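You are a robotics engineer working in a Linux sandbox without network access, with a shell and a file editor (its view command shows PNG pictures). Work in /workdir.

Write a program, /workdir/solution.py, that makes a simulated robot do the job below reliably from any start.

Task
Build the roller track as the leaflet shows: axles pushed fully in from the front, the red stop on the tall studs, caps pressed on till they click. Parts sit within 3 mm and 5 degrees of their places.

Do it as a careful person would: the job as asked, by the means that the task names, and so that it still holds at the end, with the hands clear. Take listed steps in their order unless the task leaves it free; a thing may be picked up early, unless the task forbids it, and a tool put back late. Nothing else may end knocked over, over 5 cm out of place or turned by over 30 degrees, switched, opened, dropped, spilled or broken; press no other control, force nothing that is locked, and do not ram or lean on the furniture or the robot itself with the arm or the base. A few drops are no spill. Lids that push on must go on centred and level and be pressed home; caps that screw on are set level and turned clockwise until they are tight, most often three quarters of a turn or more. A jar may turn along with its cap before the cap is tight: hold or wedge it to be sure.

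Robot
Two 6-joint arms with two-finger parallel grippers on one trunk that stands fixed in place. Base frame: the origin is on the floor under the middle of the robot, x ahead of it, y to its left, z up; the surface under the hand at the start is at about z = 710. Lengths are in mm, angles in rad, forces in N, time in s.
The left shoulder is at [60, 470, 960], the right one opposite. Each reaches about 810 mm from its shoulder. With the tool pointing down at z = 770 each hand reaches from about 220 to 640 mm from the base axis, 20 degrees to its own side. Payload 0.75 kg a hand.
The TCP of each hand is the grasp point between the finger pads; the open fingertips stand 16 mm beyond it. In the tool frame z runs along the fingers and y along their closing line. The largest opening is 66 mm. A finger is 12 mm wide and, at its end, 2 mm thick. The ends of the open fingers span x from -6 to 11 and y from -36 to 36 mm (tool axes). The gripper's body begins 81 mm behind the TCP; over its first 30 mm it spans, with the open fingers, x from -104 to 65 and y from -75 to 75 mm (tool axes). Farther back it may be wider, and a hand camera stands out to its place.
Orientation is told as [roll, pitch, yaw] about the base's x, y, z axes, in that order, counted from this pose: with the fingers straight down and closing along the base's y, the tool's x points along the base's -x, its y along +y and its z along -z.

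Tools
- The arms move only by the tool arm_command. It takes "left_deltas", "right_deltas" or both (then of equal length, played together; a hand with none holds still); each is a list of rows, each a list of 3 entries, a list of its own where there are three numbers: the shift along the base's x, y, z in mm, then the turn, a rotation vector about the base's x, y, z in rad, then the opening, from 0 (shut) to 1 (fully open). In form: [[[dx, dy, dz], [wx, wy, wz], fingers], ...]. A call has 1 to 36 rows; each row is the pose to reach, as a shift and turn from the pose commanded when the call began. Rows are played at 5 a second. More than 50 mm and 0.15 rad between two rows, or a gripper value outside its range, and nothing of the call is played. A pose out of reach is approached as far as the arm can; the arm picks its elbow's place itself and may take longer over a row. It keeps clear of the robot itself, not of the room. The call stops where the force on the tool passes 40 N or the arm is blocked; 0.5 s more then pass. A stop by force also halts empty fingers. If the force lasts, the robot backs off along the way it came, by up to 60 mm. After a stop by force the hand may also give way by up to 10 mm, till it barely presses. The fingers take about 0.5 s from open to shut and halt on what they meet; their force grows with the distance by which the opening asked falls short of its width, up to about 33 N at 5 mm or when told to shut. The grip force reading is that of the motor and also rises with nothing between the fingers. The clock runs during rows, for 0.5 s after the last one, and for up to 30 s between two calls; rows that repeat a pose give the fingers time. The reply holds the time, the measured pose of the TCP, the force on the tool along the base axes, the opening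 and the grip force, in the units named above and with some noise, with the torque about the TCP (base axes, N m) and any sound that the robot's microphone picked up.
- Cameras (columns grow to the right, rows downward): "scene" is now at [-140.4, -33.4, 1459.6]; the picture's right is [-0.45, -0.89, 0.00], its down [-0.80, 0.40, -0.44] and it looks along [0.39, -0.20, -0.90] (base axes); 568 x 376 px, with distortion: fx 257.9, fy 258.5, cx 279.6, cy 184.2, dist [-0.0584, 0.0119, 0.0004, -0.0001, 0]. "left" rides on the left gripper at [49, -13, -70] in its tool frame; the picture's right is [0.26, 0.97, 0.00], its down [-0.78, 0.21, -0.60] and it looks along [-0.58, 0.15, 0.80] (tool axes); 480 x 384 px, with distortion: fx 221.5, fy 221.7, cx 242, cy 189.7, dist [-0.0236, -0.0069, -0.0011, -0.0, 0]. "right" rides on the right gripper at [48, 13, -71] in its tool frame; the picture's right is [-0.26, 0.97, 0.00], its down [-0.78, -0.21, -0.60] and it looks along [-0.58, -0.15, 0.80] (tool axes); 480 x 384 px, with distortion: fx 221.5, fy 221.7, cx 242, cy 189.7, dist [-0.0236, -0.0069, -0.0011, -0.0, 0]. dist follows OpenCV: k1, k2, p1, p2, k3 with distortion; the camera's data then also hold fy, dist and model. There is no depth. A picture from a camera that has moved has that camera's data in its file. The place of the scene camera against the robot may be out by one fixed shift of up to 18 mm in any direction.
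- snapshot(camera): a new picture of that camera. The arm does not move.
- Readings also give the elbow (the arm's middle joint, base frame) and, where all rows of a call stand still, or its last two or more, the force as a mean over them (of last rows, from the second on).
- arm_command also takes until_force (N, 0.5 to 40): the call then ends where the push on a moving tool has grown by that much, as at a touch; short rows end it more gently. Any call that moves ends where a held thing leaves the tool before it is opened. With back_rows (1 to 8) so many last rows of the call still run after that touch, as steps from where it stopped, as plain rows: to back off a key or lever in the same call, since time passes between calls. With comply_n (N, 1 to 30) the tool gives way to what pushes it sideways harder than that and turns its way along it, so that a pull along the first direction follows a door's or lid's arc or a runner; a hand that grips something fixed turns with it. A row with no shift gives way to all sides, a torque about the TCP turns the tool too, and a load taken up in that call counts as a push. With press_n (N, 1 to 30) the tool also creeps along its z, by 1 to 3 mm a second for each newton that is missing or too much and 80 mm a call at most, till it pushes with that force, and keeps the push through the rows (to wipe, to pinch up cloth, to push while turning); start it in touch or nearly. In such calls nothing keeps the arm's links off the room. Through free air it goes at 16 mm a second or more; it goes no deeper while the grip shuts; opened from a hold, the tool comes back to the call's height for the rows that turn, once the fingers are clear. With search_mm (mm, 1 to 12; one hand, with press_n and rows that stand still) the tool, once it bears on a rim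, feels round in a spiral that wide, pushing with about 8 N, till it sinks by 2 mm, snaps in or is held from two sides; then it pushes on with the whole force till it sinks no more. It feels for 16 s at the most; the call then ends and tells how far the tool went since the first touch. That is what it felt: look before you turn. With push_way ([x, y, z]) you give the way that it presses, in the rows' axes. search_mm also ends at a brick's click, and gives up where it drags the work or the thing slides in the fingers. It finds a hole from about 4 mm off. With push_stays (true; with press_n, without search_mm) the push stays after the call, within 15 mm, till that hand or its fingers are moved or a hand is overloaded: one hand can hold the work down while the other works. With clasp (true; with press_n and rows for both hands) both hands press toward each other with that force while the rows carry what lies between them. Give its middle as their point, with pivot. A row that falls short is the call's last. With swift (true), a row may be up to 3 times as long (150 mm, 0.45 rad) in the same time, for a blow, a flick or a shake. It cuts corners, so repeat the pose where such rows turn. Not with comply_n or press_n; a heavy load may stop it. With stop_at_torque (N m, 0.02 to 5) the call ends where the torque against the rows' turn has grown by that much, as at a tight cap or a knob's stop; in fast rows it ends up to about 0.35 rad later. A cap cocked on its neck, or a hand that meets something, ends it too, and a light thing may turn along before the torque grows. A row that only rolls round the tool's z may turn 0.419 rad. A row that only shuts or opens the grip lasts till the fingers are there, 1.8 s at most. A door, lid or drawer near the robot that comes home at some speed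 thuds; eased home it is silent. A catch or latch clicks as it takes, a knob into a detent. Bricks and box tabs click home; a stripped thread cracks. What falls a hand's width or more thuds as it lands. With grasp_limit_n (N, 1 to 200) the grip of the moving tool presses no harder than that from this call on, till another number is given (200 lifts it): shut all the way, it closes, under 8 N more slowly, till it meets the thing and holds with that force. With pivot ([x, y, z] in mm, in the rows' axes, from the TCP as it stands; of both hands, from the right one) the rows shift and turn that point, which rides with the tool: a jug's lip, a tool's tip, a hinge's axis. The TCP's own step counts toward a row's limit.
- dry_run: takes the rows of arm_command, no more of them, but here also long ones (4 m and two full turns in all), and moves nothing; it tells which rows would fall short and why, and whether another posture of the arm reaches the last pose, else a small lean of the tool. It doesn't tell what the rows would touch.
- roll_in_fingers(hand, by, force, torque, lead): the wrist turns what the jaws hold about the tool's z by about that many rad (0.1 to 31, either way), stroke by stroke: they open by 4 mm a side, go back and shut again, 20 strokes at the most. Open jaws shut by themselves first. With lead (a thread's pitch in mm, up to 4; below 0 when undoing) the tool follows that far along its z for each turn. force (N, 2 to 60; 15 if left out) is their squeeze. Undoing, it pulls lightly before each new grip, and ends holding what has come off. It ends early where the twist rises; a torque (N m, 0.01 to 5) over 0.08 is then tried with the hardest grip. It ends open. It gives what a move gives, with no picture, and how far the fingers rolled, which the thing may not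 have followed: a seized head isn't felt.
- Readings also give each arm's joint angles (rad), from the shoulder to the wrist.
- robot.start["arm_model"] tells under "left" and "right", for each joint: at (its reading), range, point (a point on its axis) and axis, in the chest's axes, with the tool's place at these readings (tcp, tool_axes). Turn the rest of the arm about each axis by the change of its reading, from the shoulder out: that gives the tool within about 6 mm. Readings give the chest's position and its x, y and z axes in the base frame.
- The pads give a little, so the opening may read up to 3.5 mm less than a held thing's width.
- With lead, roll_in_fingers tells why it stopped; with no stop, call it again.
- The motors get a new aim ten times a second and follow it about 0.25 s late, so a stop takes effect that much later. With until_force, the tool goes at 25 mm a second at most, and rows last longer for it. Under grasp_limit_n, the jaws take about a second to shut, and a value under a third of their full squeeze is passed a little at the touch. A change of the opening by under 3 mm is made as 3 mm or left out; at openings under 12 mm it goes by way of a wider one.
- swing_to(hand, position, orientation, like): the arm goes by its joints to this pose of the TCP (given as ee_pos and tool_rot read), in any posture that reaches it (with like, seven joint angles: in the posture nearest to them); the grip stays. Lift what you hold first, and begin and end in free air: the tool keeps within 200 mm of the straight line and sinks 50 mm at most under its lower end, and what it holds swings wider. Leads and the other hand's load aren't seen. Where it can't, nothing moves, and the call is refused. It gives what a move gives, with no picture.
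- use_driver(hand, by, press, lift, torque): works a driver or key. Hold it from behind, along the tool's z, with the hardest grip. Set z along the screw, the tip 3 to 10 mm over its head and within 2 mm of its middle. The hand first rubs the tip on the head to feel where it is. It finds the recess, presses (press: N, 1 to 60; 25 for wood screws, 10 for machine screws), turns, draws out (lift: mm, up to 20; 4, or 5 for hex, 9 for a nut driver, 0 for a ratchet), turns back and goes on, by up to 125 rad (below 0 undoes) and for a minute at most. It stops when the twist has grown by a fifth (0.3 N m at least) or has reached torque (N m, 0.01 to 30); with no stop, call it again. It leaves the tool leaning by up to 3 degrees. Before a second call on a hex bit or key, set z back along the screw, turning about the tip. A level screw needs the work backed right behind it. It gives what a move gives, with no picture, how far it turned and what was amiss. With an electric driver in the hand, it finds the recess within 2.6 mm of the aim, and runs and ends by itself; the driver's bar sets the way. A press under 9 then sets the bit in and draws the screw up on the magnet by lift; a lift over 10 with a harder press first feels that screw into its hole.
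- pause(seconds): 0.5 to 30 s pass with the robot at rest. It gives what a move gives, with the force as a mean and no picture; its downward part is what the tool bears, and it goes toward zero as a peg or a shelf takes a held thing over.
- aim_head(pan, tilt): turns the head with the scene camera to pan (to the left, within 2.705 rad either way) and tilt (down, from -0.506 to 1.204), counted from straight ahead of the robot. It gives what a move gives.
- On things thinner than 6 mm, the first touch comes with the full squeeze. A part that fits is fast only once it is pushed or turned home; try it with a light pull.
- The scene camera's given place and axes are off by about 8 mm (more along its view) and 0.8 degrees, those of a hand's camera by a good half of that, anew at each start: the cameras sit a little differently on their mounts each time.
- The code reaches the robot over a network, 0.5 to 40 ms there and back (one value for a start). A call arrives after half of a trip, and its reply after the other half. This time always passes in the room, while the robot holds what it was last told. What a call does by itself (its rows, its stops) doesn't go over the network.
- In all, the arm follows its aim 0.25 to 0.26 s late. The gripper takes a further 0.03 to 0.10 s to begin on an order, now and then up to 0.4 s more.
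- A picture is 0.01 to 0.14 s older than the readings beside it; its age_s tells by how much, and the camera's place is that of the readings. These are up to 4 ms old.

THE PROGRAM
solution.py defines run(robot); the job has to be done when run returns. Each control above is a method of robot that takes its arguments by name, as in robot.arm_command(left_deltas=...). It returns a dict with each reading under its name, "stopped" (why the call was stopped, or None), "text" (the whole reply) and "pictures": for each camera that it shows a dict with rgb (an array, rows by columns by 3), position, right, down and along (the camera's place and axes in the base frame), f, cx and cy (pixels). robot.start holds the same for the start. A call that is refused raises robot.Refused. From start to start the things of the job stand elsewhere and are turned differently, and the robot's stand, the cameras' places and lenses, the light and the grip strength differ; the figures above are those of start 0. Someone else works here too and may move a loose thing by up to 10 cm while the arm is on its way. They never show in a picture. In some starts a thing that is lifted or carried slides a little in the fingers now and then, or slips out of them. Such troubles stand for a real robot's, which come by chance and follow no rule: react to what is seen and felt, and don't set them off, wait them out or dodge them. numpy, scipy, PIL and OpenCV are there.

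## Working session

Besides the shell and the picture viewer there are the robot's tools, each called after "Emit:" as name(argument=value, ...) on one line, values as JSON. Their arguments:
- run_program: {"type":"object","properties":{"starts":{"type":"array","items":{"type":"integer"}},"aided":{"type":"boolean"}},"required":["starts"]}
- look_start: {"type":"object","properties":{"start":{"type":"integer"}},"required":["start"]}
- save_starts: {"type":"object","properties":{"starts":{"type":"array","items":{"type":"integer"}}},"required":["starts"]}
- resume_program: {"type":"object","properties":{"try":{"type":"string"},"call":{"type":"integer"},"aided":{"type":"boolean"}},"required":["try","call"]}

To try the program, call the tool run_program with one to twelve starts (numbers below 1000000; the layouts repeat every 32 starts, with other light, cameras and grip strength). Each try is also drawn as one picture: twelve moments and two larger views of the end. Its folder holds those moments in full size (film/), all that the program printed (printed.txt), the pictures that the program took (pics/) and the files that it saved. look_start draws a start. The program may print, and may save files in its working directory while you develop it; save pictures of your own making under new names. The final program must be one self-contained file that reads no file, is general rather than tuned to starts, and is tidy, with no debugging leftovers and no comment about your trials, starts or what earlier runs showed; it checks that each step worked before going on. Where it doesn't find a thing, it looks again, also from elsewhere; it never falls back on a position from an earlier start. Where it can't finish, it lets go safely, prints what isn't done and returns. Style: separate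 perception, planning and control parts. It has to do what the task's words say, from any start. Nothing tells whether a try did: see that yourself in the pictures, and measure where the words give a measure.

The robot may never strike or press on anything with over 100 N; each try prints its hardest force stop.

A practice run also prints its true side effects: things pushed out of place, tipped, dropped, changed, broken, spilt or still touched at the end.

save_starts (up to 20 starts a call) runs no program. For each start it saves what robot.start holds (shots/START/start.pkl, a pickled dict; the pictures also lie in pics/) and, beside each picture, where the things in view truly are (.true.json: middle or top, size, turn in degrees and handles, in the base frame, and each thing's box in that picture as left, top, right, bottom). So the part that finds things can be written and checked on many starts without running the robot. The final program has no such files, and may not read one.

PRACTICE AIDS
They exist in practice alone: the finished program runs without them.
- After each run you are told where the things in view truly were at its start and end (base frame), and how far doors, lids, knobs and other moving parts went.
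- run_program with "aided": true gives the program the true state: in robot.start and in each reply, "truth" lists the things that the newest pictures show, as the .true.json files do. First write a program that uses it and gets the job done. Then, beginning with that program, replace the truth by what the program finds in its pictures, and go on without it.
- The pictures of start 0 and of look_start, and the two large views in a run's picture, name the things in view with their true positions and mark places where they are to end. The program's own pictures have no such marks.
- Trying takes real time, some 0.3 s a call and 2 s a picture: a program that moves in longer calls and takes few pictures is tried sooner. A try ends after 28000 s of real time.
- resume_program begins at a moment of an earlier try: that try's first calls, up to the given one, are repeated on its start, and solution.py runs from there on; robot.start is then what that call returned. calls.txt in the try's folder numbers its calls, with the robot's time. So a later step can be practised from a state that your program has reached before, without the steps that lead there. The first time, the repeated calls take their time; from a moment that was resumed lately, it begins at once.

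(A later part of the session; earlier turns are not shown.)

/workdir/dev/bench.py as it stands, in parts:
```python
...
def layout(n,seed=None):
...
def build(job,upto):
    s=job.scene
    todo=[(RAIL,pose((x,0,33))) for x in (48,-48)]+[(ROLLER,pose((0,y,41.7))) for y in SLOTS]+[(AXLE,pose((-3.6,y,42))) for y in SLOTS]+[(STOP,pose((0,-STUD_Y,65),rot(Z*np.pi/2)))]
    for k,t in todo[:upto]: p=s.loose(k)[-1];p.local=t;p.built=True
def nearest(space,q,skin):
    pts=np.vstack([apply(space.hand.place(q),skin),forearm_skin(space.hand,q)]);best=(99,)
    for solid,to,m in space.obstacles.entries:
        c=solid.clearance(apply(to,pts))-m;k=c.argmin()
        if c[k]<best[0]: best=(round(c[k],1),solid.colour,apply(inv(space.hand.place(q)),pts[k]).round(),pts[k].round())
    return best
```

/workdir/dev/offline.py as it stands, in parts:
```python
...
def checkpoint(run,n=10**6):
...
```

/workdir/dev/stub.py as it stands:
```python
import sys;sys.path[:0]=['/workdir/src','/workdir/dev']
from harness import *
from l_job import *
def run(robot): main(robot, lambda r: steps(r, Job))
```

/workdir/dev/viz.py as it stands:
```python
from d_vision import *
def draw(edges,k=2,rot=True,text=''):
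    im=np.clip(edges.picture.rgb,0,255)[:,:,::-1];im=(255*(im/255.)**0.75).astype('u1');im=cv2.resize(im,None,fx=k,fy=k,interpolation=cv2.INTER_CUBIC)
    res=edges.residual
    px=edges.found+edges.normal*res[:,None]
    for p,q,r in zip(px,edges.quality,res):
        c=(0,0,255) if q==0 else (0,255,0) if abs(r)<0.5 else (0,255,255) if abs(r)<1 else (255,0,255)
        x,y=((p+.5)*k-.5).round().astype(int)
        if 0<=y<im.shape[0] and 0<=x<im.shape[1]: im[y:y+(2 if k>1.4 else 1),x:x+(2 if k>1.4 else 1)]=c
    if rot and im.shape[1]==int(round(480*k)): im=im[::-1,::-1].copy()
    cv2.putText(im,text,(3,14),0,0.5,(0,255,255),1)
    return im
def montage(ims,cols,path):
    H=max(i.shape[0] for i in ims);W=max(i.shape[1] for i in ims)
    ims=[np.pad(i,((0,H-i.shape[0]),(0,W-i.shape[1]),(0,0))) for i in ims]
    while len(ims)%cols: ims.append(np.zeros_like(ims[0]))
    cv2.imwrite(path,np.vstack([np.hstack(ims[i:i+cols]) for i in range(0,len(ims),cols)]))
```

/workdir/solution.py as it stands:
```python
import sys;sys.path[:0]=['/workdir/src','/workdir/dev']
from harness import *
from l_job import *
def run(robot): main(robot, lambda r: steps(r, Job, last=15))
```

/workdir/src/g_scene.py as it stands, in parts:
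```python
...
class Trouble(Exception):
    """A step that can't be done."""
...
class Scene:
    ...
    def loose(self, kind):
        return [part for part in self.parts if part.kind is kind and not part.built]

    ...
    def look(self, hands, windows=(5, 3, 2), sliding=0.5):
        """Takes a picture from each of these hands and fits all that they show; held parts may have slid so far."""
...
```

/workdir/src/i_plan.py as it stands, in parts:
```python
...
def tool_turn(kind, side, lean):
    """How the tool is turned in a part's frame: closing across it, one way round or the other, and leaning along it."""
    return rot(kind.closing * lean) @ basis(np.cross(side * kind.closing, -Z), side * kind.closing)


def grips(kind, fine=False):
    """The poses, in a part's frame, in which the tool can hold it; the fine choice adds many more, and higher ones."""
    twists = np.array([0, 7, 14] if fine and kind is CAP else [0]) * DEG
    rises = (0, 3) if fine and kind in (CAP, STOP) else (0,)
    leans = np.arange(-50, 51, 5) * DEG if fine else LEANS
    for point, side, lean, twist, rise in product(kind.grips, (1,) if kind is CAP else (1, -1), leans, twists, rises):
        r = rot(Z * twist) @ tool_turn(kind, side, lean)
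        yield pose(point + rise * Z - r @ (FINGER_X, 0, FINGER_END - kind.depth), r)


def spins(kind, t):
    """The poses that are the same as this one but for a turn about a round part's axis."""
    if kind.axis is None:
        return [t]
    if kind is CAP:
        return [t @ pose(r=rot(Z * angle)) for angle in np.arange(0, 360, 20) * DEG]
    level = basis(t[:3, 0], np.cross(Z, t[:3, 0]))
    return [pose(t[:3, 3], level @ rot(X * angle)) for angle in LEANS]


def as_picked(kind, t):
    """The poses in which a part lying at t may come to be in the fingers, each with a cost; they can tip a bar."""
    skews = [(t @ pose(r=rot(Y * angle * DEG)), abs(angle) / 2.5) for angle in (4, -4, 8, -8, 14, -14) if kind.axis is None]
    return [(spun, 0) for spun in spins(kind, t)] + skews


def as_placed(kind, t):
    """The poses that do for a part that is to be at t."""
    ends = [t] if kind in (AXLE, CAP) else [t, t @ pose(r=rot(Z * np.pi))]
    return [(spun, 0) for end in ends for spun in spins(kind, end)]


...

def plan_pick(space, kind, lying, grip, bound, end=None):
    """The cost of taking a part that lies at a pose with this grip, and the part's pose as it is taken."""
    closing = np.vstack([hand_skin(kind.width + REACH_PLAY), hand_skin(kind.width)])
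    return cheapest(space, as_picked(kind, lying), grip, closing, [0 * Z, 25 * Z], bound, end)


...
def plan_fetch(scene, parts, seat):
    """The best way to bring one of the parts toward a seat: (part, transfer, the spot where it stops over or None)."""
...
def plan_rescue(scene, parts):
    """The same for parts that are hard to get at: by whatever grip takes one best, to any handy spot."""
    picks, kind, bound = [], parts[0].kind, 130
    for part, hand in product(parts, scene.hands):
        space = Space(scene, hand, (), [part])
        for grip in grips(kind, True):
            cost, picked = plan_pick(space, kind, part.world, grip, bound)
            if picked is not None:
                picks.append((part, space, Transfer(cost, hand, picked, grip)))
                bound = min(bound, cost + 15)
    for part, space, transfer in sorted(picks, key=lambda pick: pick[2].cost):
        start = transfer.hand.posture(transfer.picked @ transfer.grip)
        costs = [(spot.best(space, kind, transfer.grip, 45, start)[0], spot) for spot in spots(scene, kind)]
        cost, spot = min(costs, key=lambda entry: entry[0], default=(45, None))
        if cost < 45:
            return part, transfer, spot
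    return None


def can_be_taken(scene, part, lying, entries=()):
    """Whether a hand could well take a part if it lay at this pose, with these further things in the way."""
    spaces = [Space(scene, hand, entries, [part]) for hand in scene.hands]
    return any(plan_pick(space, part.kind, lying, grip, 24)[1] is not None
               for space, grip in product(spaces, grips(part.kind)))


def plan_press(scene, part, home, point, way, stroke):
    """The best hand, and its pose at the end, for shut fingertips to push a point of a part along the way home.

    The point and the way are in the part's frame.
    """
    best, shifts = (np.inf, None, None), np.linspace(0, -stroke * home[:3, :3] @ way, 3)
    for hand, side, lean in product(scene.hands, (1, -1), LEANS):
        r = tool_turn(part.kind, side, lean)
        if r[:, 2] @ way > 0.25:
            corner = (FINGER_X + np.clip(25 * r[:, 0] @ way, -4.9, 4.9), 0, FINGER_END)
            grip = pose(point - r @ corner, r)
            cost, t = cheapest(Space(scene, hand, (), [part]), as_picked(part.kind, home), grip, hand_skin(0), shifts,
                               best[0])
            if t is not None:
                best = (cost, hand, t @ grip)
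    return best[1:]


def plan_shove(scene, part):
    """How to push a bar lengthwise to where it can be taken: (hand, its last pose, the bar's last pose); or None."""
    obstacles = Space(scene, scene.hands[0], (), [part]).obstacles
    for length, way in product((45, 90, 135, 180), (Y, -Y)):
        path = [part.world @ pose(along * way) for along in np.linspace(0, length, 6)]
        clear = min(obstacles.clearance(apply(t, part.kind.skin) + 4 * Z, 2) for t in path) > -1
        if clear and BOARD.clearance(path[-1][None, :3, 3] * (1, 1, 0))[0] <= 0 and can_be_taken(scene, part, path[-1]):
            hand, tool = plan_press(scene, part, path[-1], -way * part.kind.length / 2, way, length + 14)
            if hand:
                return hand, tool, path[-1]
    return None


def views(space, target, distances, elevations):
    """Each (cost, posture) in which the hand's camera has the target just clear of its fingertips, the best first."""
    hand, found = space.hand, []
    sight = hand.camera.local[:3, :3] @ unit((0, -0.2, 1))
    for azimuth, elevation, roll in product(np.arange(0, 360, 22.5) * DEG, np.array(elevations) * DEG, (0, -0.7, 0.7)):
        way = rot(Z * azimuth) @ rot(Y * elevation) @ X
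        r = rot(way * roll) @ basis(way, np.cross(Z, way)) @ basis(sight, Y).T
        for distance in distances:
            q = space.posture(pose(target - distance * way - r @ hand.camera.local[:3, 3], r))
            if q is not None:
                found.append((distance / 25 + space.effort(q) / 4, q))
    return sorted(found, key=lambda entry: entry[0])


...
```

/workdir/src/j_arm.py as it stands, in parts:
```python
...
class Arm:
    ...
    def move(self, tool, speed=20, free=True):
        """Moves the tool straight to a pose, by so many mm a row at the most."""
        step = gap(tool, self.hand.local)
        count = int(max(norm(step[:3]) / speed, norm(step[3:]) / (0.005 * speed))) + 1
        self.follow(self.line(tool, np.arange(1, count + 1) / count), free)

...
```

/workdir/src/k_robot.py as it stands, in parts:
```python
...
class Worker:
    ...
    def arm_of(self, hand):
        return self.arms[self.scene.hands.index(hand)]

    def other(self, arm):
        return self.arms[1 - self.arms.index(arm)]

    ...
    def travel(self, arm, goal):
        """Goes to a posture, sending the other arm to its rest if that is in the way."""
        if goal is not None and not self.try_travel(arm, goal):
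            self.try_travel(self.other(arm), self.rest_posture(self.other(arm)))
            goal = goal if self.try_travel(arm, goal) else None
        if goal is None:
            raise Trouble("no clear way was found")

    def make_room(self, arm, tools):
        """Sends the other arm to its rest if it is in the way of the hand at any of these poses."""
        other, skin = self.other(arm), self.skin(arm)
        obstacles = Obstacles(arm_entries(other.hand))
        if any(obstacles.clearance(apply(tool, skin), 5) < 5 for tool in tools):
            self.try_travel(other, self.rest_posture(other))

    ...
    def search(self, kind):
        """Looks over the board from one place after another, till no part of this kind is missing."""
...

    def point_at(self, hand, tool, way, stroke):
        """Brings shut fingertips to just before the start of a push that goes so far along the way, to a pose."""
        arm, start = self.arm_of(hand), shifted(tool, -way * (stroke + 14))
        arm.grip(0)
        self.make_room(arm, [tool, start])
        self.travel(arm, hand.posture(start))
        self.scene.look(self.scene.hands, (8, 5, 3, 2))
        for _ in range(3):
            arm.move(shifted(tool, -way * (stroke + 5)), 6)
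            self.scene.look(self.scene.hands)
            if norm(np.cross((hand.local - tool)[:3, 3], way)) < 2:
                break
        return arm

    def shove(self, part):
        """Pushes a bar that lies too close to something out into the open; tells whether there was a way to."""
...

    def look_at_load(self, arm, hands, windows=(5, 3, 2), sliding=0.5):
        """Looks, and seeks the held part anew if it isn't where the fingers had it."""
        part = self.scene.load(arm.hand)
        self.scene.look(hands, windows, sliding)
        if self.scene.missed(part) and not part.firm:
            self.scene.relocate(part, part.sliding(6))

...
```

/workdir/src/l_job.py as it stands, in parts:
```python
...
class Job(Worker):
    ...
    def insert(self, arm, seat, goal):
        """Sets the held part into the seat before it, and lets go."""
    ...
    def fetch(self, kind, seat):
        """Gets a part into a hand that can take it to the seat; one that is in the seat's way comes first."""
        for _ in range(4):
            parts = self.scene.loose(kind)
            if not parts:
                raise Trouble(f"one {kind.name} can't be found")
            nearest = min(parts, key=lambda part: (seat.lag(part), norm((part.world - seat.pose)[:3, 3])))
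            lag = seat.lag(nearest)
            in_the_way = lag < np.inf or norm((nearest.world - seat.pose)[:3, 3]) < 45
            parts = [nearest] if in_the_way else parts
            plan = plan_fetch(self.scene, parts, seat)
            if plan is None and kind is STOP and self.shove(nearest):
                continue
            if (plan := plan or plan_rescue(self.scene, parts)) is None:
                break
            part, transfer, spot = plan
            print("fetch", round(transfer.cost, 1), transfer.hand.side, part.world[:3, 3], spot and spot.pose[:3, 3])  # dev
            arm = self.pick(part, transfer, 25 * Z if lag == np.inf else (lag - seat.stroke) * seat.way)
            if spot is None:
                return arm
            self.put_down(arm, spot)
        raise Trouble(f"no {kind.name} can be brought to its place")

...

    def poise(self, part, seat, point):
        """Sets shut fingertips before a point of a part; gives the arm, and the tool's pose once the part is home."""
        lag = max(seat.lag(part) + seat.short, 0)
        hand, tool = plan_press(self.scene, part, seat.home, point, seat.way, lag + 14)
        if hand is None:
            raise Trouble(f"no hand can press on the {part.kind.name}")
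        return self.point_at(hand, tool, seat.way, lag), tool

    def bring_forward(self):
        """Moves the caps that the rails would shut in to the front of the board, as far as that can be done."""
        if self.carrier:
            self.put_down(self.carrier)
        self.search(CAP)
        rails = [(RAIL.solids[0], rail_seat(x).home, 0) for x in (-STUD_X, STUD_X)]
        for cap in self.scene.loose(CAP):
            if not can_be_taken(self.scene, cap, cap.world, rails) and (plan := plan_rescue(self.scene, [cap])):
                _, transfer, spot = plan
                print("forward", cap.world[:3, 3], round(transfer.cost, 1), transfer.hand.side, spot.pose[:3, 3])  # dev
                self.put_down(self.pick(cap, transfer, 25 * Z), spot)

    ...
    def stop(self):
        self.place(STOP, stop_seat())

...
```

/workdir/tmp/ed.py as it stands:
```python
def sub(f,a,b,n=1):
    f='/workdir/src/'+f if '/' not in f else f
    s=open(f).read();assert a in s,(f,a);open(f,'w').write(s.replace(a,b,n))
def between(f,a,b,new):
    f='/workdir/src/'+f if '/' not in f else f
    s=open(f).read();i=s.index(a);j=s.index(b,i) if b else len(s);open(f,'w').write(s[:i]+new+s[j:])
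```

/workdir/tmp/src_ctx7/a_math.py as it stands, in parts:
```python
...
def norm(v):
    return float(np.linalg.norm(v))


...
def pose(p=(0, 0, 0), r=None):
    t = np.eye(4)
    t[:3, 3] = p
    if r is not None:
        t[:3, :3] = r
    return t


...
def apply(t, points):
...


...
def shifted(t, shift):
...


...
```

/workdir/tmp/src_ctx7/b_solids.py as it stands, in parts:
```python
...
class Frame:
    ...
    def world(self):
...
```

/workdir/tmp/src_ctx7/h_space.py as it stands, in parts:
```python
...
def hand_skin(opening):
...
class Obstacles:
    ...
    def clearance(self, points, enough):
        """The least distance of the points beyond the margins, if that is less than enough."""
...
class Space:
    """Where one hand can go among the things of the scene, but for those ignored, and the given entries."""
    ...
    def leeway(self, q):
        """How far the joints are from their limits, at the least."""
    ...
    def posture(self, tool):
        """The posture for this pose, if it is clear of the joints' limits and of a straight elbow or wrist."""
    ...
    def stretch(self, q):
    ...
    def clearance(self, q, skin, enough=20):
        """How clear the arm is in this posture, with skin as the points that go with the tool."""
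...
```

View /workdir/start0/pics/000_scene.png

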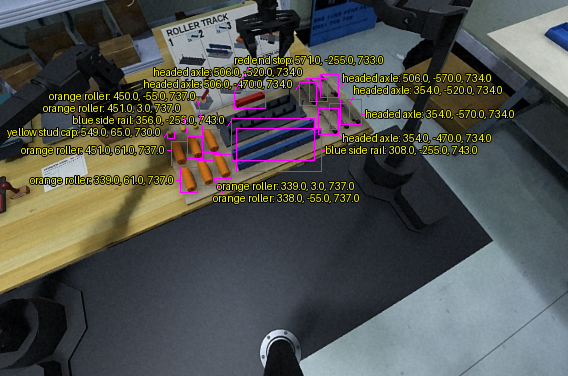

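```bash
cd /workdir; ls runs | tr '\n' ' '; echo; cat dev/bench.py; cat dev/offline.py | head -80; grep -h "^forward\|forward" runs/02[0-9]_start*/printed.txt | cut -c1-150 | head -20
```

```text
002_start1 004_start0 005_start1 005_start10 005_start12 005_start5 006_start12 006_start3 007_start12 008_start12 008_start18 009_start12 010_start12 011_start0 011_start12 012_start12 013_start0 013_start10 013_start12 013_start2 014_start12 015_start12 016_start12 017_start12 018_start12 019_start12 020_start1 020_start10 020_start11 020_start14 020_start19 020_start2 020_start21 020_start3 020_start4 020_start5 020_start6 020_start7 021_start14 021_start21 021_start46 021_start53 022_start14 022_start21 022_start46 023_start33 023_start34 023_start35 023_start37 023_start38 023_start41 023_start42 023_start51 024_start33 024_start35 024_start38 024_start64 024_start73 024_start78 024_start83 024_start85 025_start33 026_start35 027_start33 028_start33 029_start35 
"""Scene from the truth of a layout, for planning tests."""
from offline import *
class Still:
    def __init__(s,n): s.start=pickle.load(open('/workdir/shots/%d/start.pkl'%n,'rb'))
def layout(n,seed=None):
    d=json.load(open('/workdir/shots/%d/pics/000_scene.true.json'%n))['things']
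    a=np.array([t['centre'] for t in d if 'axle' in t['name']]);c=np.r_[a[:,0].min()+114,a[:,1].max()+214.5,722]
    job=Job(Still(n));s=job.scene
    for arm in job.arms:
        h=arm.hand;h.base=inv(pose(c))
        if seed is not None: h.errors=np.random.default_rng(seed+len(h.side)).multivariate_normal(h.errors,np.where(np.arange(27)[:,None]<6,0.05,0.7)*h.prior)
        h.set(job.rest_posture(arm),66)
    for t in d:
        for k in (RAIL,STOP):
            if k.name in t['name']: s.parts.append(Part(k,pose((np.array(t['centre'])-c)*(1,1,0),rot(Z*(t['yaw']%180-90)*DEG))@k.rest,spread(1,1)))
    s.parts+=[Part(ROLLER,t,spread(1,1)) for t in RUNNERS]+[Part(AXLE,t,spread(1,1)) for t in SADDLES]
    s.parts+=[Part(CAP,pose((x,y,8.5)),spread(1,1)) for x,y in ((80,176),(80,224),(80,272),(80,320))]
    return job,c
def describe(tr):
    if not tr.hand: return '--'
    z=tr.grip[:3,2];tool=tr.picked@tr.grip
    return '%s%.0f'%(tr.hand.side[0],tr.cost)
def build(job,upto):
    s=job.scene
    todo=[(RAIL,pose((x,0,33))) for x in (48,-48)]+[(ROLLER,pose((0,y,41.7))) for y in SLOTS]+[(AXLE,pose((-3.6,y,42))) for y in SLOTS]+[(STOP,pose((0,-STUD_Y,65),rot(Z*np.pi/2)))]
    for k,t in todo[:upto]: p=s.loose(k)[-1];p.local=t;p.built=True
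def nearest(space,q,skin):
    pts=np.vstack([apply(space.hand.place(q),skin),forearm_skin(space.hand,q)]);best=(99,)
    for solid,to,m in space.obstacles.entries:
        c=solid.clearance(apply(to,pts))-m;k=c.argmin()
        if c[k]<best[0]: best=(round(c[k],1),solid.colour,apply(inv(space.hand.place(q)),pts[k]).round(),pts[k].round())
    return best
import os;os.environ['OFFLINE']='1';os.environ['OPENBLAS_NUM_THREADS']='1'
import sys,pickle,json,glob,time
sys.path[:0]=['/workdir/src','/workdir/dev']
import numpy as np,cv2
from l_job import *
import viz
np.set_printoptions(precision=1,suppress=True,linewidth=220)
KIND={k.name:k for k in KINDS}
def files(run):
    return [f for f in sorted(glob.glob('/workdir/runs/%s/pics/*.png'%run),key=lambda f:(int(os.path.basename(f).split('_')[0]),f)) if not os.path.basename(f).startswith('000')]
def data(f):
    d=json.load(open(f[:-4]+'.json'));d['rgb']=cv2.imread(f)[:,:,::-1];return d
class Fake:
    def __init__(s,run):
        s.run=run;s.start=pickle.load(open('/workdir/runs/%s/start.pkl'%run,'rb'));s.files=files(run);s.at=0
        for f in sorted(glob.glob('/workdir/runs/*_%s/start.pkl'%run.split('_')[1])):
            if 'left' not in s.start['pictures'] and 'left' in (d:=pickle.load(open(f,'rb')))['pictures']: s.start=d
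    def snapshot(s,camera):
        f=s.files[s.at];s.at+=1;assert camera in f,(camera,f);return {'pictures':{camera:data(f)}}
def looks(run):
    f=open('/workdir/runs/%s/looks.pkl'%run,'rb');out=[]
    while True:
        try: out.append(pickle.load(f))
        except Exception: return out
_c={}
def state(run,L):
    if run not in _c: _c.clear();r=Fake(run);_c[run]=r,Scene(r)
    r,s=_c[run];r.at=L['shot']
    for h,(e,c,q,o,b,cam,g) in zip(s.hands,L['hands']):
        h.errors,h.cov,h.base,h.gain=e.copy(),c.copy(),b,g;h.camera.local=cam;h.set(q,o)
    s.parts=[]
    for name,local,cov,par,seat in L['parts']:
        p=Part(KIND[name],local,cov);p.built=seat is not None and seat is not False;p.parent=par and s.hands[SIDES.index(par)];s.parts.append(p)
    return s,[s.hands[SIDES.index(x)] for x in L['sides']]
def replay(run,L):
    s,hands=state(run,L);s.look(hands,L['windows'],L['sliding']);return s
def at(run,n): return next(L for L in looks(run) if L['n']>=n)
def shots(scene,k=1.5,text=''): return [viz.draw(e,k,text=text) for e in scene.fit.edges]
def checkpoint(run,n=10**6):
    import c_model
    r=Fake(run)
    class Un(pickle.Unpickler):
        def persistent_load(s,i): return r if i=='robot' else None if i=='none' else getattr(c_model,i[5:])
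    f=[f for f in sorted(glob.glob('/workdir/runs/%s/ck/*.pkl'%run)) if int(f[-8:-4])<=n][-1]
    job,_=Un(open(f,'rb')).load();s=job.scene;s.pictures=[]
    for p in s.parts: p.solids=p.kind.solids;p.firm=getattr(p,'firm',False)
    s.kit.solids,s.room.solids=kit_solids(),room_solids()
    for h in s.hands:
        h.solids=hand_solids()+[camera_solid()]
        for f,k in zip(h.fingers,(-1,1)): f.solids=finger_solids(k)
    return job
```

```bash
cd /workdir; for r in 023_start41 024_start73 024_start85 024_start35 022_start21; do echo $r; grep -a "^ *[0-9.]* *\(fetch\|forward\|Not done\|The roller\)\|fetch\|forward\|Not done" runs/$r/printed.txt | awk '{print}' | cut -c1-150 | grep -a -v "15\.\]\|12\.[0-9]\]" | tail -9; done; cat > tmp/c3.py <<'EOF'
import sys;sys.path.insert(0,'/workdir/dev')
from bench import *
job=checkpoint('024_start73',30);s=job.scene;cap=sorted(s.loose(CAP),key=lambda p:p.world[1,3])[0]
print([p.world[:3,3] for p in s.loose(CAP)],[p.world[:3,3] for p in s.loose(STOP)])
for h in s.hands:
    sp=Space(s,h,(),[cap]);print(h.side,apply(h.stand,h.chain.shoulder),norm((apply(h.stand,h.chain.shoulder)-cap.world[:3,3])[:2]));out=[]
    for grip in grips(CAP,True):
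        for t,c in as_picked(CAP,cap.world):
            q=h.posture(t@grip)
            if q is not None: out.append((sp.stretch(q),sp.leeway(q),q,np.degrees(np.arccos(-(t@grip)[2,2])),sp.posture(t@grip) is not None,nearest(sp,q,hand_skin(30))[:2]))
    for o in sorted(out,key=lambda o:o[0])[:8]: print(o)
EOF
python3 tmp/c3.py | cut -c1-220
```

```text
023_start41
024_start73
024_start85
024_start35
022_start21
[array([ 79.9, 320.7,   9. ]), array([ 80.2, 272.9,   8.9]), array([ 80.3, 224.4,   8.8]), array([ 78.7, 176. ,   8.2])] [array([103.2,  -0.6,  10.6])]
left [-468.2  622.2  237.4] 705.8956098910666
(550.8793799071876, np.float64(0.1005120404440929), array([ 0.7,  1.1,  1.1, -0.2,  0.1, -2.9]), np.float64(49.6969939130092), False, (np.float64(-6.1), 'orange'))
(551.3766060653646, np.float64(0.09319778585408778), array([ 0.7,  1.1,  1.1, -0.2,  0.1, -2.9]), np.float64(49.6969939130092), False, (np.float64(-7.7), 'orange'))
(551.9216495170311, np.float64(0.0967522753268164), array([0.7, 1.1, 1. , 0.7, 0.2, 2.3]), np.float64(49.69248949196751), True, (np.float64(-13.3), 'orange'))
(552.417978396172, np.float64(0.08943326568646937), array([0.7, 1.1, 1. , 0.8, 0.2, 2.3]), np.float64(49.69248949196751), True, (np.float64(-10.4), 'orange'))
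(552.9630226904991, np.float64(0.09285775122266515), array([ 0.7,  1.1,  1. , -0.9,  0.2, -2.2]), np.float64(49.70603521564037), True, (np.float64(-13.8), 'orange'))
(553.4584594994691, np.float64(0.08553345893713105), array([ 0.7,  1.1,  1. , -0.9,  0.2, -2.1]), np.float64(49.70603521564037), True, (np.float64(-13.0), 'orange'))
(554.4826107961842, np.float64(0.09692971649137294), array([ 0.7,  1.1,  1. , -0.2,  0.2,  0.2]), np.float64(49.6969939130092), True, (np.float64(-7.6), 'orange'))
(554.9478274002971, np.float64(0.08970596367600203), array([ 0.7,  1.1,  1. , -0.2,  0.2,  0.2]), np.float64(49.6969939130092), True, (np.float64(-7.0), 'orange'))
right [-459.5 -314.2  239.6] 727.9637797750638
(572.1425302866065, np.float64(-0.031144416524667484), array([ 0.7,  1.2,  0.9,  0. ,  0.2, -3.1]), np.float64(50.00256331832585), False, (np.float64(-6.0), 'plate'))
(572.645565223812, np.float64(-0.030914710714710303), array([ 0.7,  1.2,  0.9,  0. ,  0.2, -3.1]), np.float64(50.00256331832585), False, (np.float64(-4.7), 'board'))
(573.5736273274941, np.float64(0.00501965312218533), array([0.7, 1.2, 0.9, 0.6, 0.2, 2.6]), np.float64(50.040077258868266), True, (np.float64(-6.0), 'plate'))
(573.8076838374191, np.float64(0.004351577952672825), array([ 0.8,  1.2,  0.8, -0.5,  0.2, -2.5]), np.float64(49.96500088833698), True, (np.float64(-5.9), 'plate'))
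(574.0753701182608, np.float64(-0.0026899152359862732), array([0.7, 1.2, 0.8, 0.6, 0.2, 2.6]), np.float64(50.040077258868266), False, (np.float64(-4.6), 'board'))
(574.3091936562288, np.float64(-0.0033639074707572103), array([ 0.8,  1.2,  0.8, -0.5,  0.2, -2.5]), np.float64(49.96500088833698), False, (np.float64(-4.8), 'board'))
(576.018579870932, np.float64(0.003570184990735026), array([0.7, 1.2, 0.8, 0. , 0.2, 0.1]), np.float64(50.00256331832585), True, (np.float64(-4.0), 'plate'))
(576.4878964005138, np.float64(-0.004055581943028352), array([0.7, 1.2, 0.8, 0. , 0.2, 0.1]), np.float64(50.00256331832585), False, (np.float64(-5.3), 'plate'))
```

```bash
cd /workdir; cat tmp/lg.sh; cat > tmp/c4.py <<'EOF'
import sys;sys.path.insert(0,'/workdir/dev')
from bench import *
for lay in (10,0,3):
    job,c=layout(lay);s=job.scene;build(job,14);part=s.loose(STOP)[0];part.local=pose((77,51,11))
    obstacles = Space(s, s.hands[0], (), [part]).obstacles
    for length, way in product((45, 90, 135, 180,195), (Y, -Y)):
        t0=time.time()
        path = [part.world @ pose(along * way) for along in np.linspace(0, length, 6)]
        clear = min(obstacles.clearance(apply(t, part.kind.skin) + 4 * Z, 2) for t in path)
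        if clear<-1: print(lay,length,way[1],'blocked');continue
        best=min((plan_pick(Space(s,h,(),[part]),STOP,path[-1],g,60)[0],h.side) for h in s.hands for g in grips(STOP))
        hand, tool = plan_press(s, part, path[-1], -way * part.kind.length / 2, way, length + 14)
        print(lay,length,way[1],best,hand and hand.side,'%.0fs'%(time.time()-t0))
EOF
timeout 500 python3 -u tmp/c4.py | cut -c1-220; for r in 023_start42; do ls runs/$r | head -20; done
```

```text
#!/bin/bash
# lg.sh run from to
awk -v a=$2 -v b=$3 '$1+0>=a && $1+0<=b && $1 ~ /^[0-9]+$/' runs/$1/log.txt | grep -v TEXT | sed 's/ q \[[^]]*\]//; s/  */ /g; s/\[ /[/g; s/look [0-9.]*s/look/' | cut -c1-${4:-170}
10 45 1.0 (60, 'left') None 1s
10 45 -1.0 (60, 'left') left 2s
10 90 1.0 blocked
10 90 -1.0 (60, 'left') None 2s
10 135 1.0 blocked
10 135 -1.0 (60, 'left') None 2s
10 180 1.0 blocked
10 180 -1.0 (np.float64(1.6756868638333693), 'right') None 3s
10 195 1.0 blocked
10 195 -1.0 (np.float64(1.446327552743231), 'right') None 2s
0 45 1.0 (60, 'left') right 3s
0 45 -1.0 (60, 'left') None 4s
0 90 1.0 blocked
0 90 -1.0 (60, 'left') None 4s
0 135 1.0 blocked
0 135 -1.0 (60, 'left') None 4s
0 180 1.0 blocked
0 180 -1.0 (np.float64(0.6644437895971276), 'right') None 4s
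0 195 1.0 blocked
0 195 -1.0 (np.float64(0.39030126728970904), 'right') None 4s
3 45 1.0 (60, 'left') right 1s
3 45 -1.0 (60, 'left') None 2s
3 90 1.0 blocked
3 90 -1.0 (60, 'left') None 2s
3 135 1.0 blocked
3 135 -1.0 (60, 'left') None 3s
3 180 1.0 blocked
3 180 -1.0 (np.float64(2.688833422115113), 'right') None 3s
3 195 1.0 blocked
3 195 -1.0 (np.float64(2.6174095982526575), 'right') None 3s
calls.pkl
calls.txt
ck
film
film.png
fit
log.txt
looks.pkl
pics
printed.txt
solution.py
start.pkl
```

```bash
cd /workdir; for r in runs/02[0-4]_start*; do echo -n "${r#runs/}: "; grep -a " fetch \|^fetch\| forward " $r/log.txt | python3 -c "
import sys,re
out=[]
for l in sys.stdin:
    m=re.search(r'\[([^\]]*)\]',l)
    if not m: continue
    x,y,z=map(float,m.group(1).split()[:3])
    if abs(z-11)<1.2 and not (abs(x-103)<4 and abs(y)<4) and x>-100 and abs(y)<200: out.append('stop(%.0f,%.0f)'%(x,y))
    elif abs(z-8.5)<1.3 and x>-60 and not (abs(x-80)<4 and min(abs(y-k) for k in (176,224,272,320))<4): out.append('cap(%.0f,%.0f)'%(x,y))
print(' '.join(dict.fromkeys(out)))"; done | grep -v ": $"
```

```text
023_start34: cap(74,337)
023_start37: stop(94,-15) cap(72,309) cap(61,229)
024_start33: cap(73,259) cap(66,190)
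024_start38: cap(103,-6) cap(95,181)
024_start64: cap(71,228)
024_start83: cap(62,336)
024_start85: cap(66,209)
```

```bash
cd /workdir; cat tmp/ed.py; cat > tmp/e6.py <<'EOF'
from ed import *
between('i_plan','def grips(kind, fine=False):','def spins(','''def grips(kind, fine=False):
    """The poses, in a part's frame, in which the tool can hold it; the fine choice adds more, and higher ones."""
    twists, rises, leans = (0,), (0,), LEANS
    if fine and kind is CAP:
        twists, rises, leans = np.array([0, 7, 14]) * DEG, (0, 3), np.arange(-50, 51, 5) * DEG
    elif fine and kind is STOP:
        rises = (0, 4, 7)
    for point, side, lean, twist, rise in product(kind.grips, (1,) if kind is CAP else (1, -1), leans, twists, rises):
        r = rot(Z * twist) @ tool_turn(kind, side, lean)
        yield pose(point + rise * Z - r @ (FINGER_X, 0, FINGER_END - kind.depth), r)


''')
between('i_plan','def as_picked(','def as_placed(','''def as_picked(kind, t, fine=False):
    """The poses in which a part lying at t may come to be in the fingers, each with a cost.

    The fingers can tip a bar, and with the fine choice also push it aside as they shut.
    """
    if kind.axis is not None:
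        return [(spun, 0) for spun in spins(kind, t)]
    skews, shifts = ((0, 8, 14, 20), (0, 4)) if fine else ((0, 4, 8, 14), (0,))
    return [(t @ pose(sign * shift * X, rot(sign * skew * DEG * Y)), skew / 2.5 + shift)
            for sign, skew, shift in product((1, -1), skews, shifts) if sign > 0 or skew or shift]


''')
sub('i_plan','def plan_pick(space, kind, lying, grip, bound, end=None):','def plan_pick(space, kind, lying, grip, bound, end=None, fine=False):')
sub('i_plan','as_picked(kind, lying), grip, closing','as_picked(kind, lying, fine), grip, closing')
sub('i_plan','plan_pick(space, kind, part.world, grip, bound)\n','plan_pick(space, kind, part.world, grip, bound, fine=True)\n')
between('i_plan','def can_be_taken(','def plan_press(','''def can_be_taken(scene, part, entries):
    """Whether a hand could well take a part once the other loose ones are gone and these things are in the way."""
    spaces = [Space(scene, hand, entries, [other for other in scene.parts if not other.built]) for hand in scene.hands]
    return any(plan_pick(space, part.kind, part.world, grip, 24)[1] is not None
               for space, grip in product(spaces, grips(part.kind)))


''')
between('i_plan','def plan_shove(','def views(','')
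between('k_robot','    def point_at(','    def look_at_load(','')
between('l_job','    def poise(','    def bring_forward(','''    def poise(self, part, seat, point):
        """Sets shut fingertips before a point of a part; gives the arm, and the tool's pose once the part is home."""
        lag, way = max(seat.lag(part) + seat.short, 0), seat.way
        hand, tool = plan_press(self.scene, part, seat.home, point, way, lag + 14)
        if hand is None:
            raise Trouble(f"no hand can press on the {part.kind.name}")
        arm, start = self.arm_of(hand), shifted(tool, -way * (lag + 14))
        arm.grip(0)
        self.make_room(arm, [tool, start])
        self.travel(arm, hand.posture(start))
        self.scene.look(self.scene.hands, (8, 5, 3, 2))
        for _ in range(3):
            arm.move(shifted(tool, -way * (lag + 5)), 6)
            self.scene.look(self.scene.hands)
            if norm(np.cross((hand.local - tool)[:3, 3], way)) < 2:
                break
        return arm, tool

''')
sub('l_job','can_be_taken(self.scene, cap, cap.world, rails)','can_be_taken(self.scene, cap, rails)')
sub('l_job','''            plan = plan_fetch(self.scene, parts, seat)
            if plan is None and kind is STOP and self.shove(nearest):
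                continue
            if (plan := plan or plan_rescue(self.scene, parts)) is None:
''','''            if (plan := plan_fetch(self.scene, parts, seat) or plan_rescue(self.scene, parts)) is None:
''')
EOF
cp -r src tmp/src_ctx8; PYTHONPATH=$PYTHONPATH:tmp python3 tmp/e6.py; cat > tmp/c2.py <<'EOF'
import sys;sys.path.insert(0,'/workdir/dev')
from bench import *
def show(a,s,cap):
    t0=time.time();pl=plan_rescue(s,[cap])
    if not pl: print(a,cap.world[:3,3],None,'%.0fs'%(time.time()-t0));return
    _,tr,spot=pl;h=tr.hand;sp=Space(s,h,(),[cap]);q=h.posture(tr.picked@tr.grip);skin=np.vstack([hand_skin(cap.kind.width+12),hand_skin(cap.kind.width)])
    print(a,cap.world[:3,3],h.side,'cost %.0f'%tr.cost,'z',(tr.picked@tr.grip)[:3,2]*10,gap(tr.picked,cap.world)*[1,1,1,57,57,57],apply(tr.grip,(FINGER_X,0,16)),nearest(sp,q,skin)[:2],spot.pose[:3,3],'%.0fs'%(time.time()-t0))
for lay in map(int,sys.argv[1:]):
  for x,y,yaw in ((77,51,0),(73,-10,0)):
    job,c=layout(lay);s=job.scene;build(job,14);p=s.loose(STOP)[0];p.local=pose((x,y,11),rot(Z*yaw));show(lay,s,p)
EOF
(timeout 550 python3 -u tmp/c2.py 10 0 1 > tmp/o1.txt 2>&1 &) ; timeout 550 python3 -u tmp/c2.py 3 19 9 > tmp/o2.txt 2>&1; sleep 20; cat tmp/o1.txt tmp/o2.txt | cut -c1-220
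```

```text
def sub(f,a,b,n=1):
    f='/workdir/src/'+f if '/' not in f else f
    s=open(f).read();assert a in s,(f,a);open(f,'w').write(s.replace(a,b,n))
def between(f,a,b,new):
    f='/workdir/src/'+f if '/' not in f else f
    s=open(f).read();i=s.index(a);j=s.index(b,i) if b else len(s);open(f,'w').write(s[:i]+new+s[j:])
10 [77. 51. 11.] None 5s
10 [ 73. -10.  11.] None 7s
0 [77. 51. 11.] right cost 96 z [-2.3  2.6 -9.4] [ 0.   0.   0.   0.  13.9  0. ] [  0.  -45.9  -1.7] (np.float64(-1.8), 'blue') [-135. -120.   11.] 18s
0 [ 73. -10.  11.] None 18s
3 [77. 51. 11.] None 7s
3 [ 73. -10.  11.] None 10s
19 [77. 51. 11.] None 2s
19 [ 73. -10.  11.] None 5s
9 [77. 51. 11.] None 4s
9 [ 73. -10.  11.] None 7sTraceback (most recent call last):
  File "/workdir/tmp/e6.py", line 2, in <module>
    between('i_plan','def grips(kind, fine=False):','def spins(','''def grips(kind, fine=False):
    ~~~~~~~^^^^^^^^^^^^^^^^^^^^^^^^^^^^^^^^^^^^^^^^^^^^^^^^^^^^^^^^^^^^^^^^^^^^^^^^^^^^^^^^^^^^^
        """The poses, in a part's frame, in which the tool can hold it; the fine choice adds more, and higher ones."""
        ^^^^^^^^^^^^^^^^^^^^^^^^^^^^^^^^^^^^^^^^^^^^^^^^^^^^^^^^^^^^^^^^^^^^^^^^^^^^^^^^^^^^^^^^^^^^^^^^^^^^^^^^^^^^^^
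    ...<9 lines>...
    
    
    ''')
    ^^^^
  File "/workdir/tmp/ed.py", line 6, in between
    s=open(f).read();i=s.index(a);j=s.index(b,i) if b else len(s);open(f,'w').write(s[:i]+new+s[j:])
      ~~~~^^^
FileNotFoundError: [Errno 2] No such file or directory: '/workdir/src/i_plan'
```

```bash
cd /workdir; sed -i "s#f='/workdir/src/'+f if '/' not in f else f#f='/workdir/src/'+f.removesuffix('.py')+'.py' if '/' not in f else f#" tmp/ed.py; PYTHONPATH=$PYTHONPATH:tmp python3 tmp/e6.py && { (timeout 550 python3 -u tmp/c2.py 10 0 1 > tmp/o1.txt 2>&1 &) ; timeout 550 python3 -u tmp/c2.py 3 19 9 > tmp/o2.txt 2>&1; sleep 45; cat tmp/o1.txt tmp/o2.txt | cut -c1-220; }
```

```text
10 [77. 51. 11.] None 12s
10 [ 73. -10.  11.] None 13s
0 [77. 51. 11.] right cost 36 z [-2.4  0.  -9.7] [ 4.   0.   0.   0.  13.9  0. ] [  0. -48.   2.] (np.float64(0.5), 'other') [-135.   60.   11.] 20s
0 [ 73. -10.  11.] right cost 58 z [-2.3  2.6 -9.4] [ 4.   0.   0.   0.  13.9  0. ] [  0.  -17.9   2.3] (np.float64(-0.4), 'blue') [-135.    0.   11.] 23s
1 [77. 51. 11.] right cost 57 z [-2.3  2.6 -9.4] [ 0.   0.   0.   0.  13.9  0. ] [  0.  -45.9   2.3] (np.float64(-0.4), 'blue') [-135.    0.   11.] 18s
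3 [77. 51. 11.] None 13s
3 [ 73. -10.  11.] None 15s
19 [77. 51. 11.] None 3s
19 [ 73. -10.  11.] None 6s
9 [77. 51. 11.] None 6s
9 [ 73. -10.  11.] None 9s
```

```bash
cd /workdir; cp dev/stub.py solution.py; cat dev/harness.py | head -120
```

```text
"""Dev wrapper: logs every call, overlays of every fit, checkpoints."""
import os;os.environ['OPENBLAS_NUM_THREADS']='1'
import sys,pickle,time,os,io,traceback,builtins,json
sys.path[:0]=['/workdir/src','/workdir/dev']
import numpy as np,cv2
import g_scene,d_vision,viz,j_arm
from g_scene import *
np.set_printoptions(precision=1,suppress=True,linewidth=220)
LOG=open('log.txt','w',buffering=1);CALLS=[];STATE=dict(n=0,t=0,truth=None,draw=True,job=None);CPU0=time.process_time()
def say(*a): builtins._print('%4d %6.1f'%(STATE['n'],STATE['t']),*a,file=LOG)
if not hasattr(builtins,'_print'): builtins._print=builtins.print
for m in list(sys.modules.values()):
    if getattr(m,'__file__',None) and '/workdir/src' in m.__file__: m.print=say
class Spy:
    def __init__(s,robot): s.robot=robot;s.start=robot.start;s.Refused=robot.Refused;STATE['t']=robot.start.get('time',0)
    def __getattr__(s,name):
        f=getattr(s.robot,name)
        def call(**k):
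            r=f(**k);STATE['n']+=1
            if 'time' in r: STATE['t']=r['time']
            if 'truth' in r: STATE['truth']=r['truth']
            if name=='snapshot': STATE['shots']=STATE.get('shots',0)+1
            if name!='snapshot':
                CALLS.append((STATE['n'],name,k,{a:b for a,b in r.items() if a not in('pictures','truth')}))
                if r.get('stopped'): say('STOPPED',name,r['stopped'])
            for l in r.get('text','').split('\n'):
                if l and not l.startswith(('time','left_','right_','left joints','right joints','chest','head pan')) and (name!='snapshot' or 'heard' in l): say('TEXT',name,l[:200])
            return r
        return call
def show(scene,tag=''):
    if not STATE['draw'] or scene.fit is None: return
    os.makedirs('fit',exist_ok=True)
    ims=[viz.draw(e,1.5,text='%d %s'%(STATE['n'],tag)) for e in scene.fit.edges]
    if ims: viz.montage(ims,len(ims),'fit/%04d.jpg'%STATE['n'])
def wrap(cls,name,after):
    f=getattr(cls,name)
    def g(s,*a,**k):
        t=time.process_time();r=f(s,*a,**k);after(s,r,time.process_time()-t,*a,**k);return r
    setattr(cls,name,g)
def d6(v): return np.r_[v[:3],v[3:]/DEG]
def after_look(s,r,dt,hands,*a,**k):
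    show(s,'look');f=s.fit
    out=['%s %s'%(h.side[0],d6(h.freedom()[1]@f.total[f.slices[f.estimates.index(h)]])) for h in hands if h in f.estimates]
    out+=['%s %s %d/%.2f'%(p.kind.name,d6(f.total[f.slices[f.estimates.index(p)]]),*f.support([p])) for p in s.parts if p.parent and p in f.estimates]
    say('look %.2fs'%dt,'kit %d/%.2f'%f.support([s.kit]+s.parts),*out)
def versus(s):
    T=STATE['truth'];T=T['things'] if isinstance(T,dict) else T
    if not T: return
    for t in T:
        if 'rail' in t['name'] and abs(t['centre'][2]-755)<2:
            R=STATE.setdefault('rails',{});R[round(t['centre'][0]/30)]=t['centre']
    R=list(STATE.get('rails',{}).values())
    for p in s.parts:
        if p.parent and R:
            front=min(R);mine=min(s.built(RAIL),key=lambda r:r.world[0,3]).world[:3,3];o=np.array(front)-mine
            c=[t for t in T if p.kind.name in t['name']]
            if c:
                t=min(c,key=lambda t:norm(np.array(t['centre'])-o-p.world[:3,3]));ax=p.world[:3,0]
                say('TRUTH true-est',np.array(t['centre'])-o-p.world[:3,3],'yaw',t['yaw'],'tilt',t['tilt'],'z',np.array(t['foot_top_z'])-o[2],'est yaw %.1f pitch %.1f z %.1f'%(np.degrees(np.arctan2(ax[1],ax[0])),np.degrees(np.arcsin(ax[2])),p.world[2,3]))
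wrap(Scene,'look',after_look)
wrap(Scene,'look',lambda s,*a,**k:versus(s))
LOOKS=open('looks.pkl','wb') if not os.environ.get('OFFLINE') else None
def _pre(f):
    def g(s,hands,windows=(5,3,2),sliding=0.5):
        if LOOKS:
            f32=lambda a:np.asarray(a,np.float32)
            pickle.dump(dict(n=STATE['n']+len(hands),shot=STATE.get('shots',0),sides=[h.side for h in hands],windows=windows,sliding=sliding,
              parts=[(p.kind.name,p.local,p.cov,p.parent and p.parent.side,p.built) for p in s.parts],
              hands=[(h.errors,h.cov,h.q,h.opening,h.base,h.camera.local,h.gain) for h in s.hands]),LOOKS);LOOKS.flush()
        return f(s,hands,windows,sliding)
    return g
Scene.look=_pre(Scene.look)
wrap(Scene,'register',lambda s,r,dt,h,*a:(show(s,'register'),say('register',h.side,r,d6(h.freedom()[1]@h.errors),'%.1fs'%dt)))
wrap(Scene,'overview',lambda s,r,dt:(show(s,'overview'),say('overview',r,inv(s.hands[0].base)[:3,3],len(s.parts),'%.1fs'%dt)))
wrap(Scene,'mount_camera',lambda s,r,dt,h,p:say('mount',h.side,r,h.camera.local[:3,3],'%.1fs'%dt))
MOVES=[]
wrap(Scene,'relocate',lambda s,r,dt,*a:None)
def after_follow(s,r,dt,postures,*a,**k):
    h=s.hand;MOVES.append((STATE['n'],h.side,postures[-1],h.q,s.aim,s.way,s.bias.copy(),h.chain.loads(h.q)))
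    say('  move',h.side[0],len(postures),'miss',d6(gap(h.local,h.place(postures[-1]))),'q',(h.q-postures[-1])*1e3,'F',s.reply[h.side+'_contact_force'],'w',h.opening)
wrap(j_arm.Arm,'follow',after_follow)
class Pick(pickle.Pickler):
    def persistent_id(s,o):
        import c_model
        if isinstance(o,Spy): return 'robot'
        if isinstance(o,c_model.Kind): return 'kind:'+o.name.upper()
        if isinstance(o,(d_vision.Fit,d_vision.Picture,Solid)): return 'none'
def save(job,tag):
    os.makedirs('ck',exist_ok=True);Pick(open('ck/%04d.pkl'%STATE['n'],'wb')).dump((job,STATE['n']));say('== checkpoint',tag,'cpu %.0f'%(time.process_time()-CPU0))
def load(path,robot):
    import c_model
    class Un(pickle.Unpickler):
        def persistent_load(s,i): return robot if i=='robot' else None if i=='none' else getattr(c_model,i[5:])
    job,STATE['n']=Un(open(path,'rb')).load();job.scene.pictures=[]
    if not hasattr(job.scene,'last_seen'): job.scene.last_seen={}
    if not hasattr(job,'clicks_before'): job.clicks_before={}
    for a in job.arms:
        if not hasattr(a,'clicks'): a.clicks=0
    for p in job.scene.parts: p.solids=p.kind.solids;p.firm=getattr(p,'firm',False)
    job.scene.kit.solids,job.scene.room.solids=kit_solids(),room_solids()
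    for h in job.scene.hands:
        h.solids=hand_solids()+[camera_solid()]
        for f,s in zip(h.fingers,(-1,1)): f.solids=finger_solids(s)
    return job
def main(robot,f):
    for m in list(sys.modules.values()):
        if getattr(m,'__file__',None) and '/workdir/src' in m.__file__: m.print=say
    pickle.dump({k:v for k,v in robot.start.items() if k!='truth'},open('start.pkl','wb'))
    try: f(Spy(robot))
    except Exception: say(traceback.format_exc());builtins._print(traceback.format_exc().splitlines()[-1][:200])
    else: builtins._print(' '*1500)

try:
    import ctypes,glob
        lib=ctypes.CDLL(f)
        for n in('openblas_set_num_threads','openblas_set_num_threads64_','scipy_openblas_set_num_threads','scipy_openblas_set_num_threads64_'):
            if hasattr(lib,n): getattr(lib,n)(1)
except Exception as e: say('threads',e)
```

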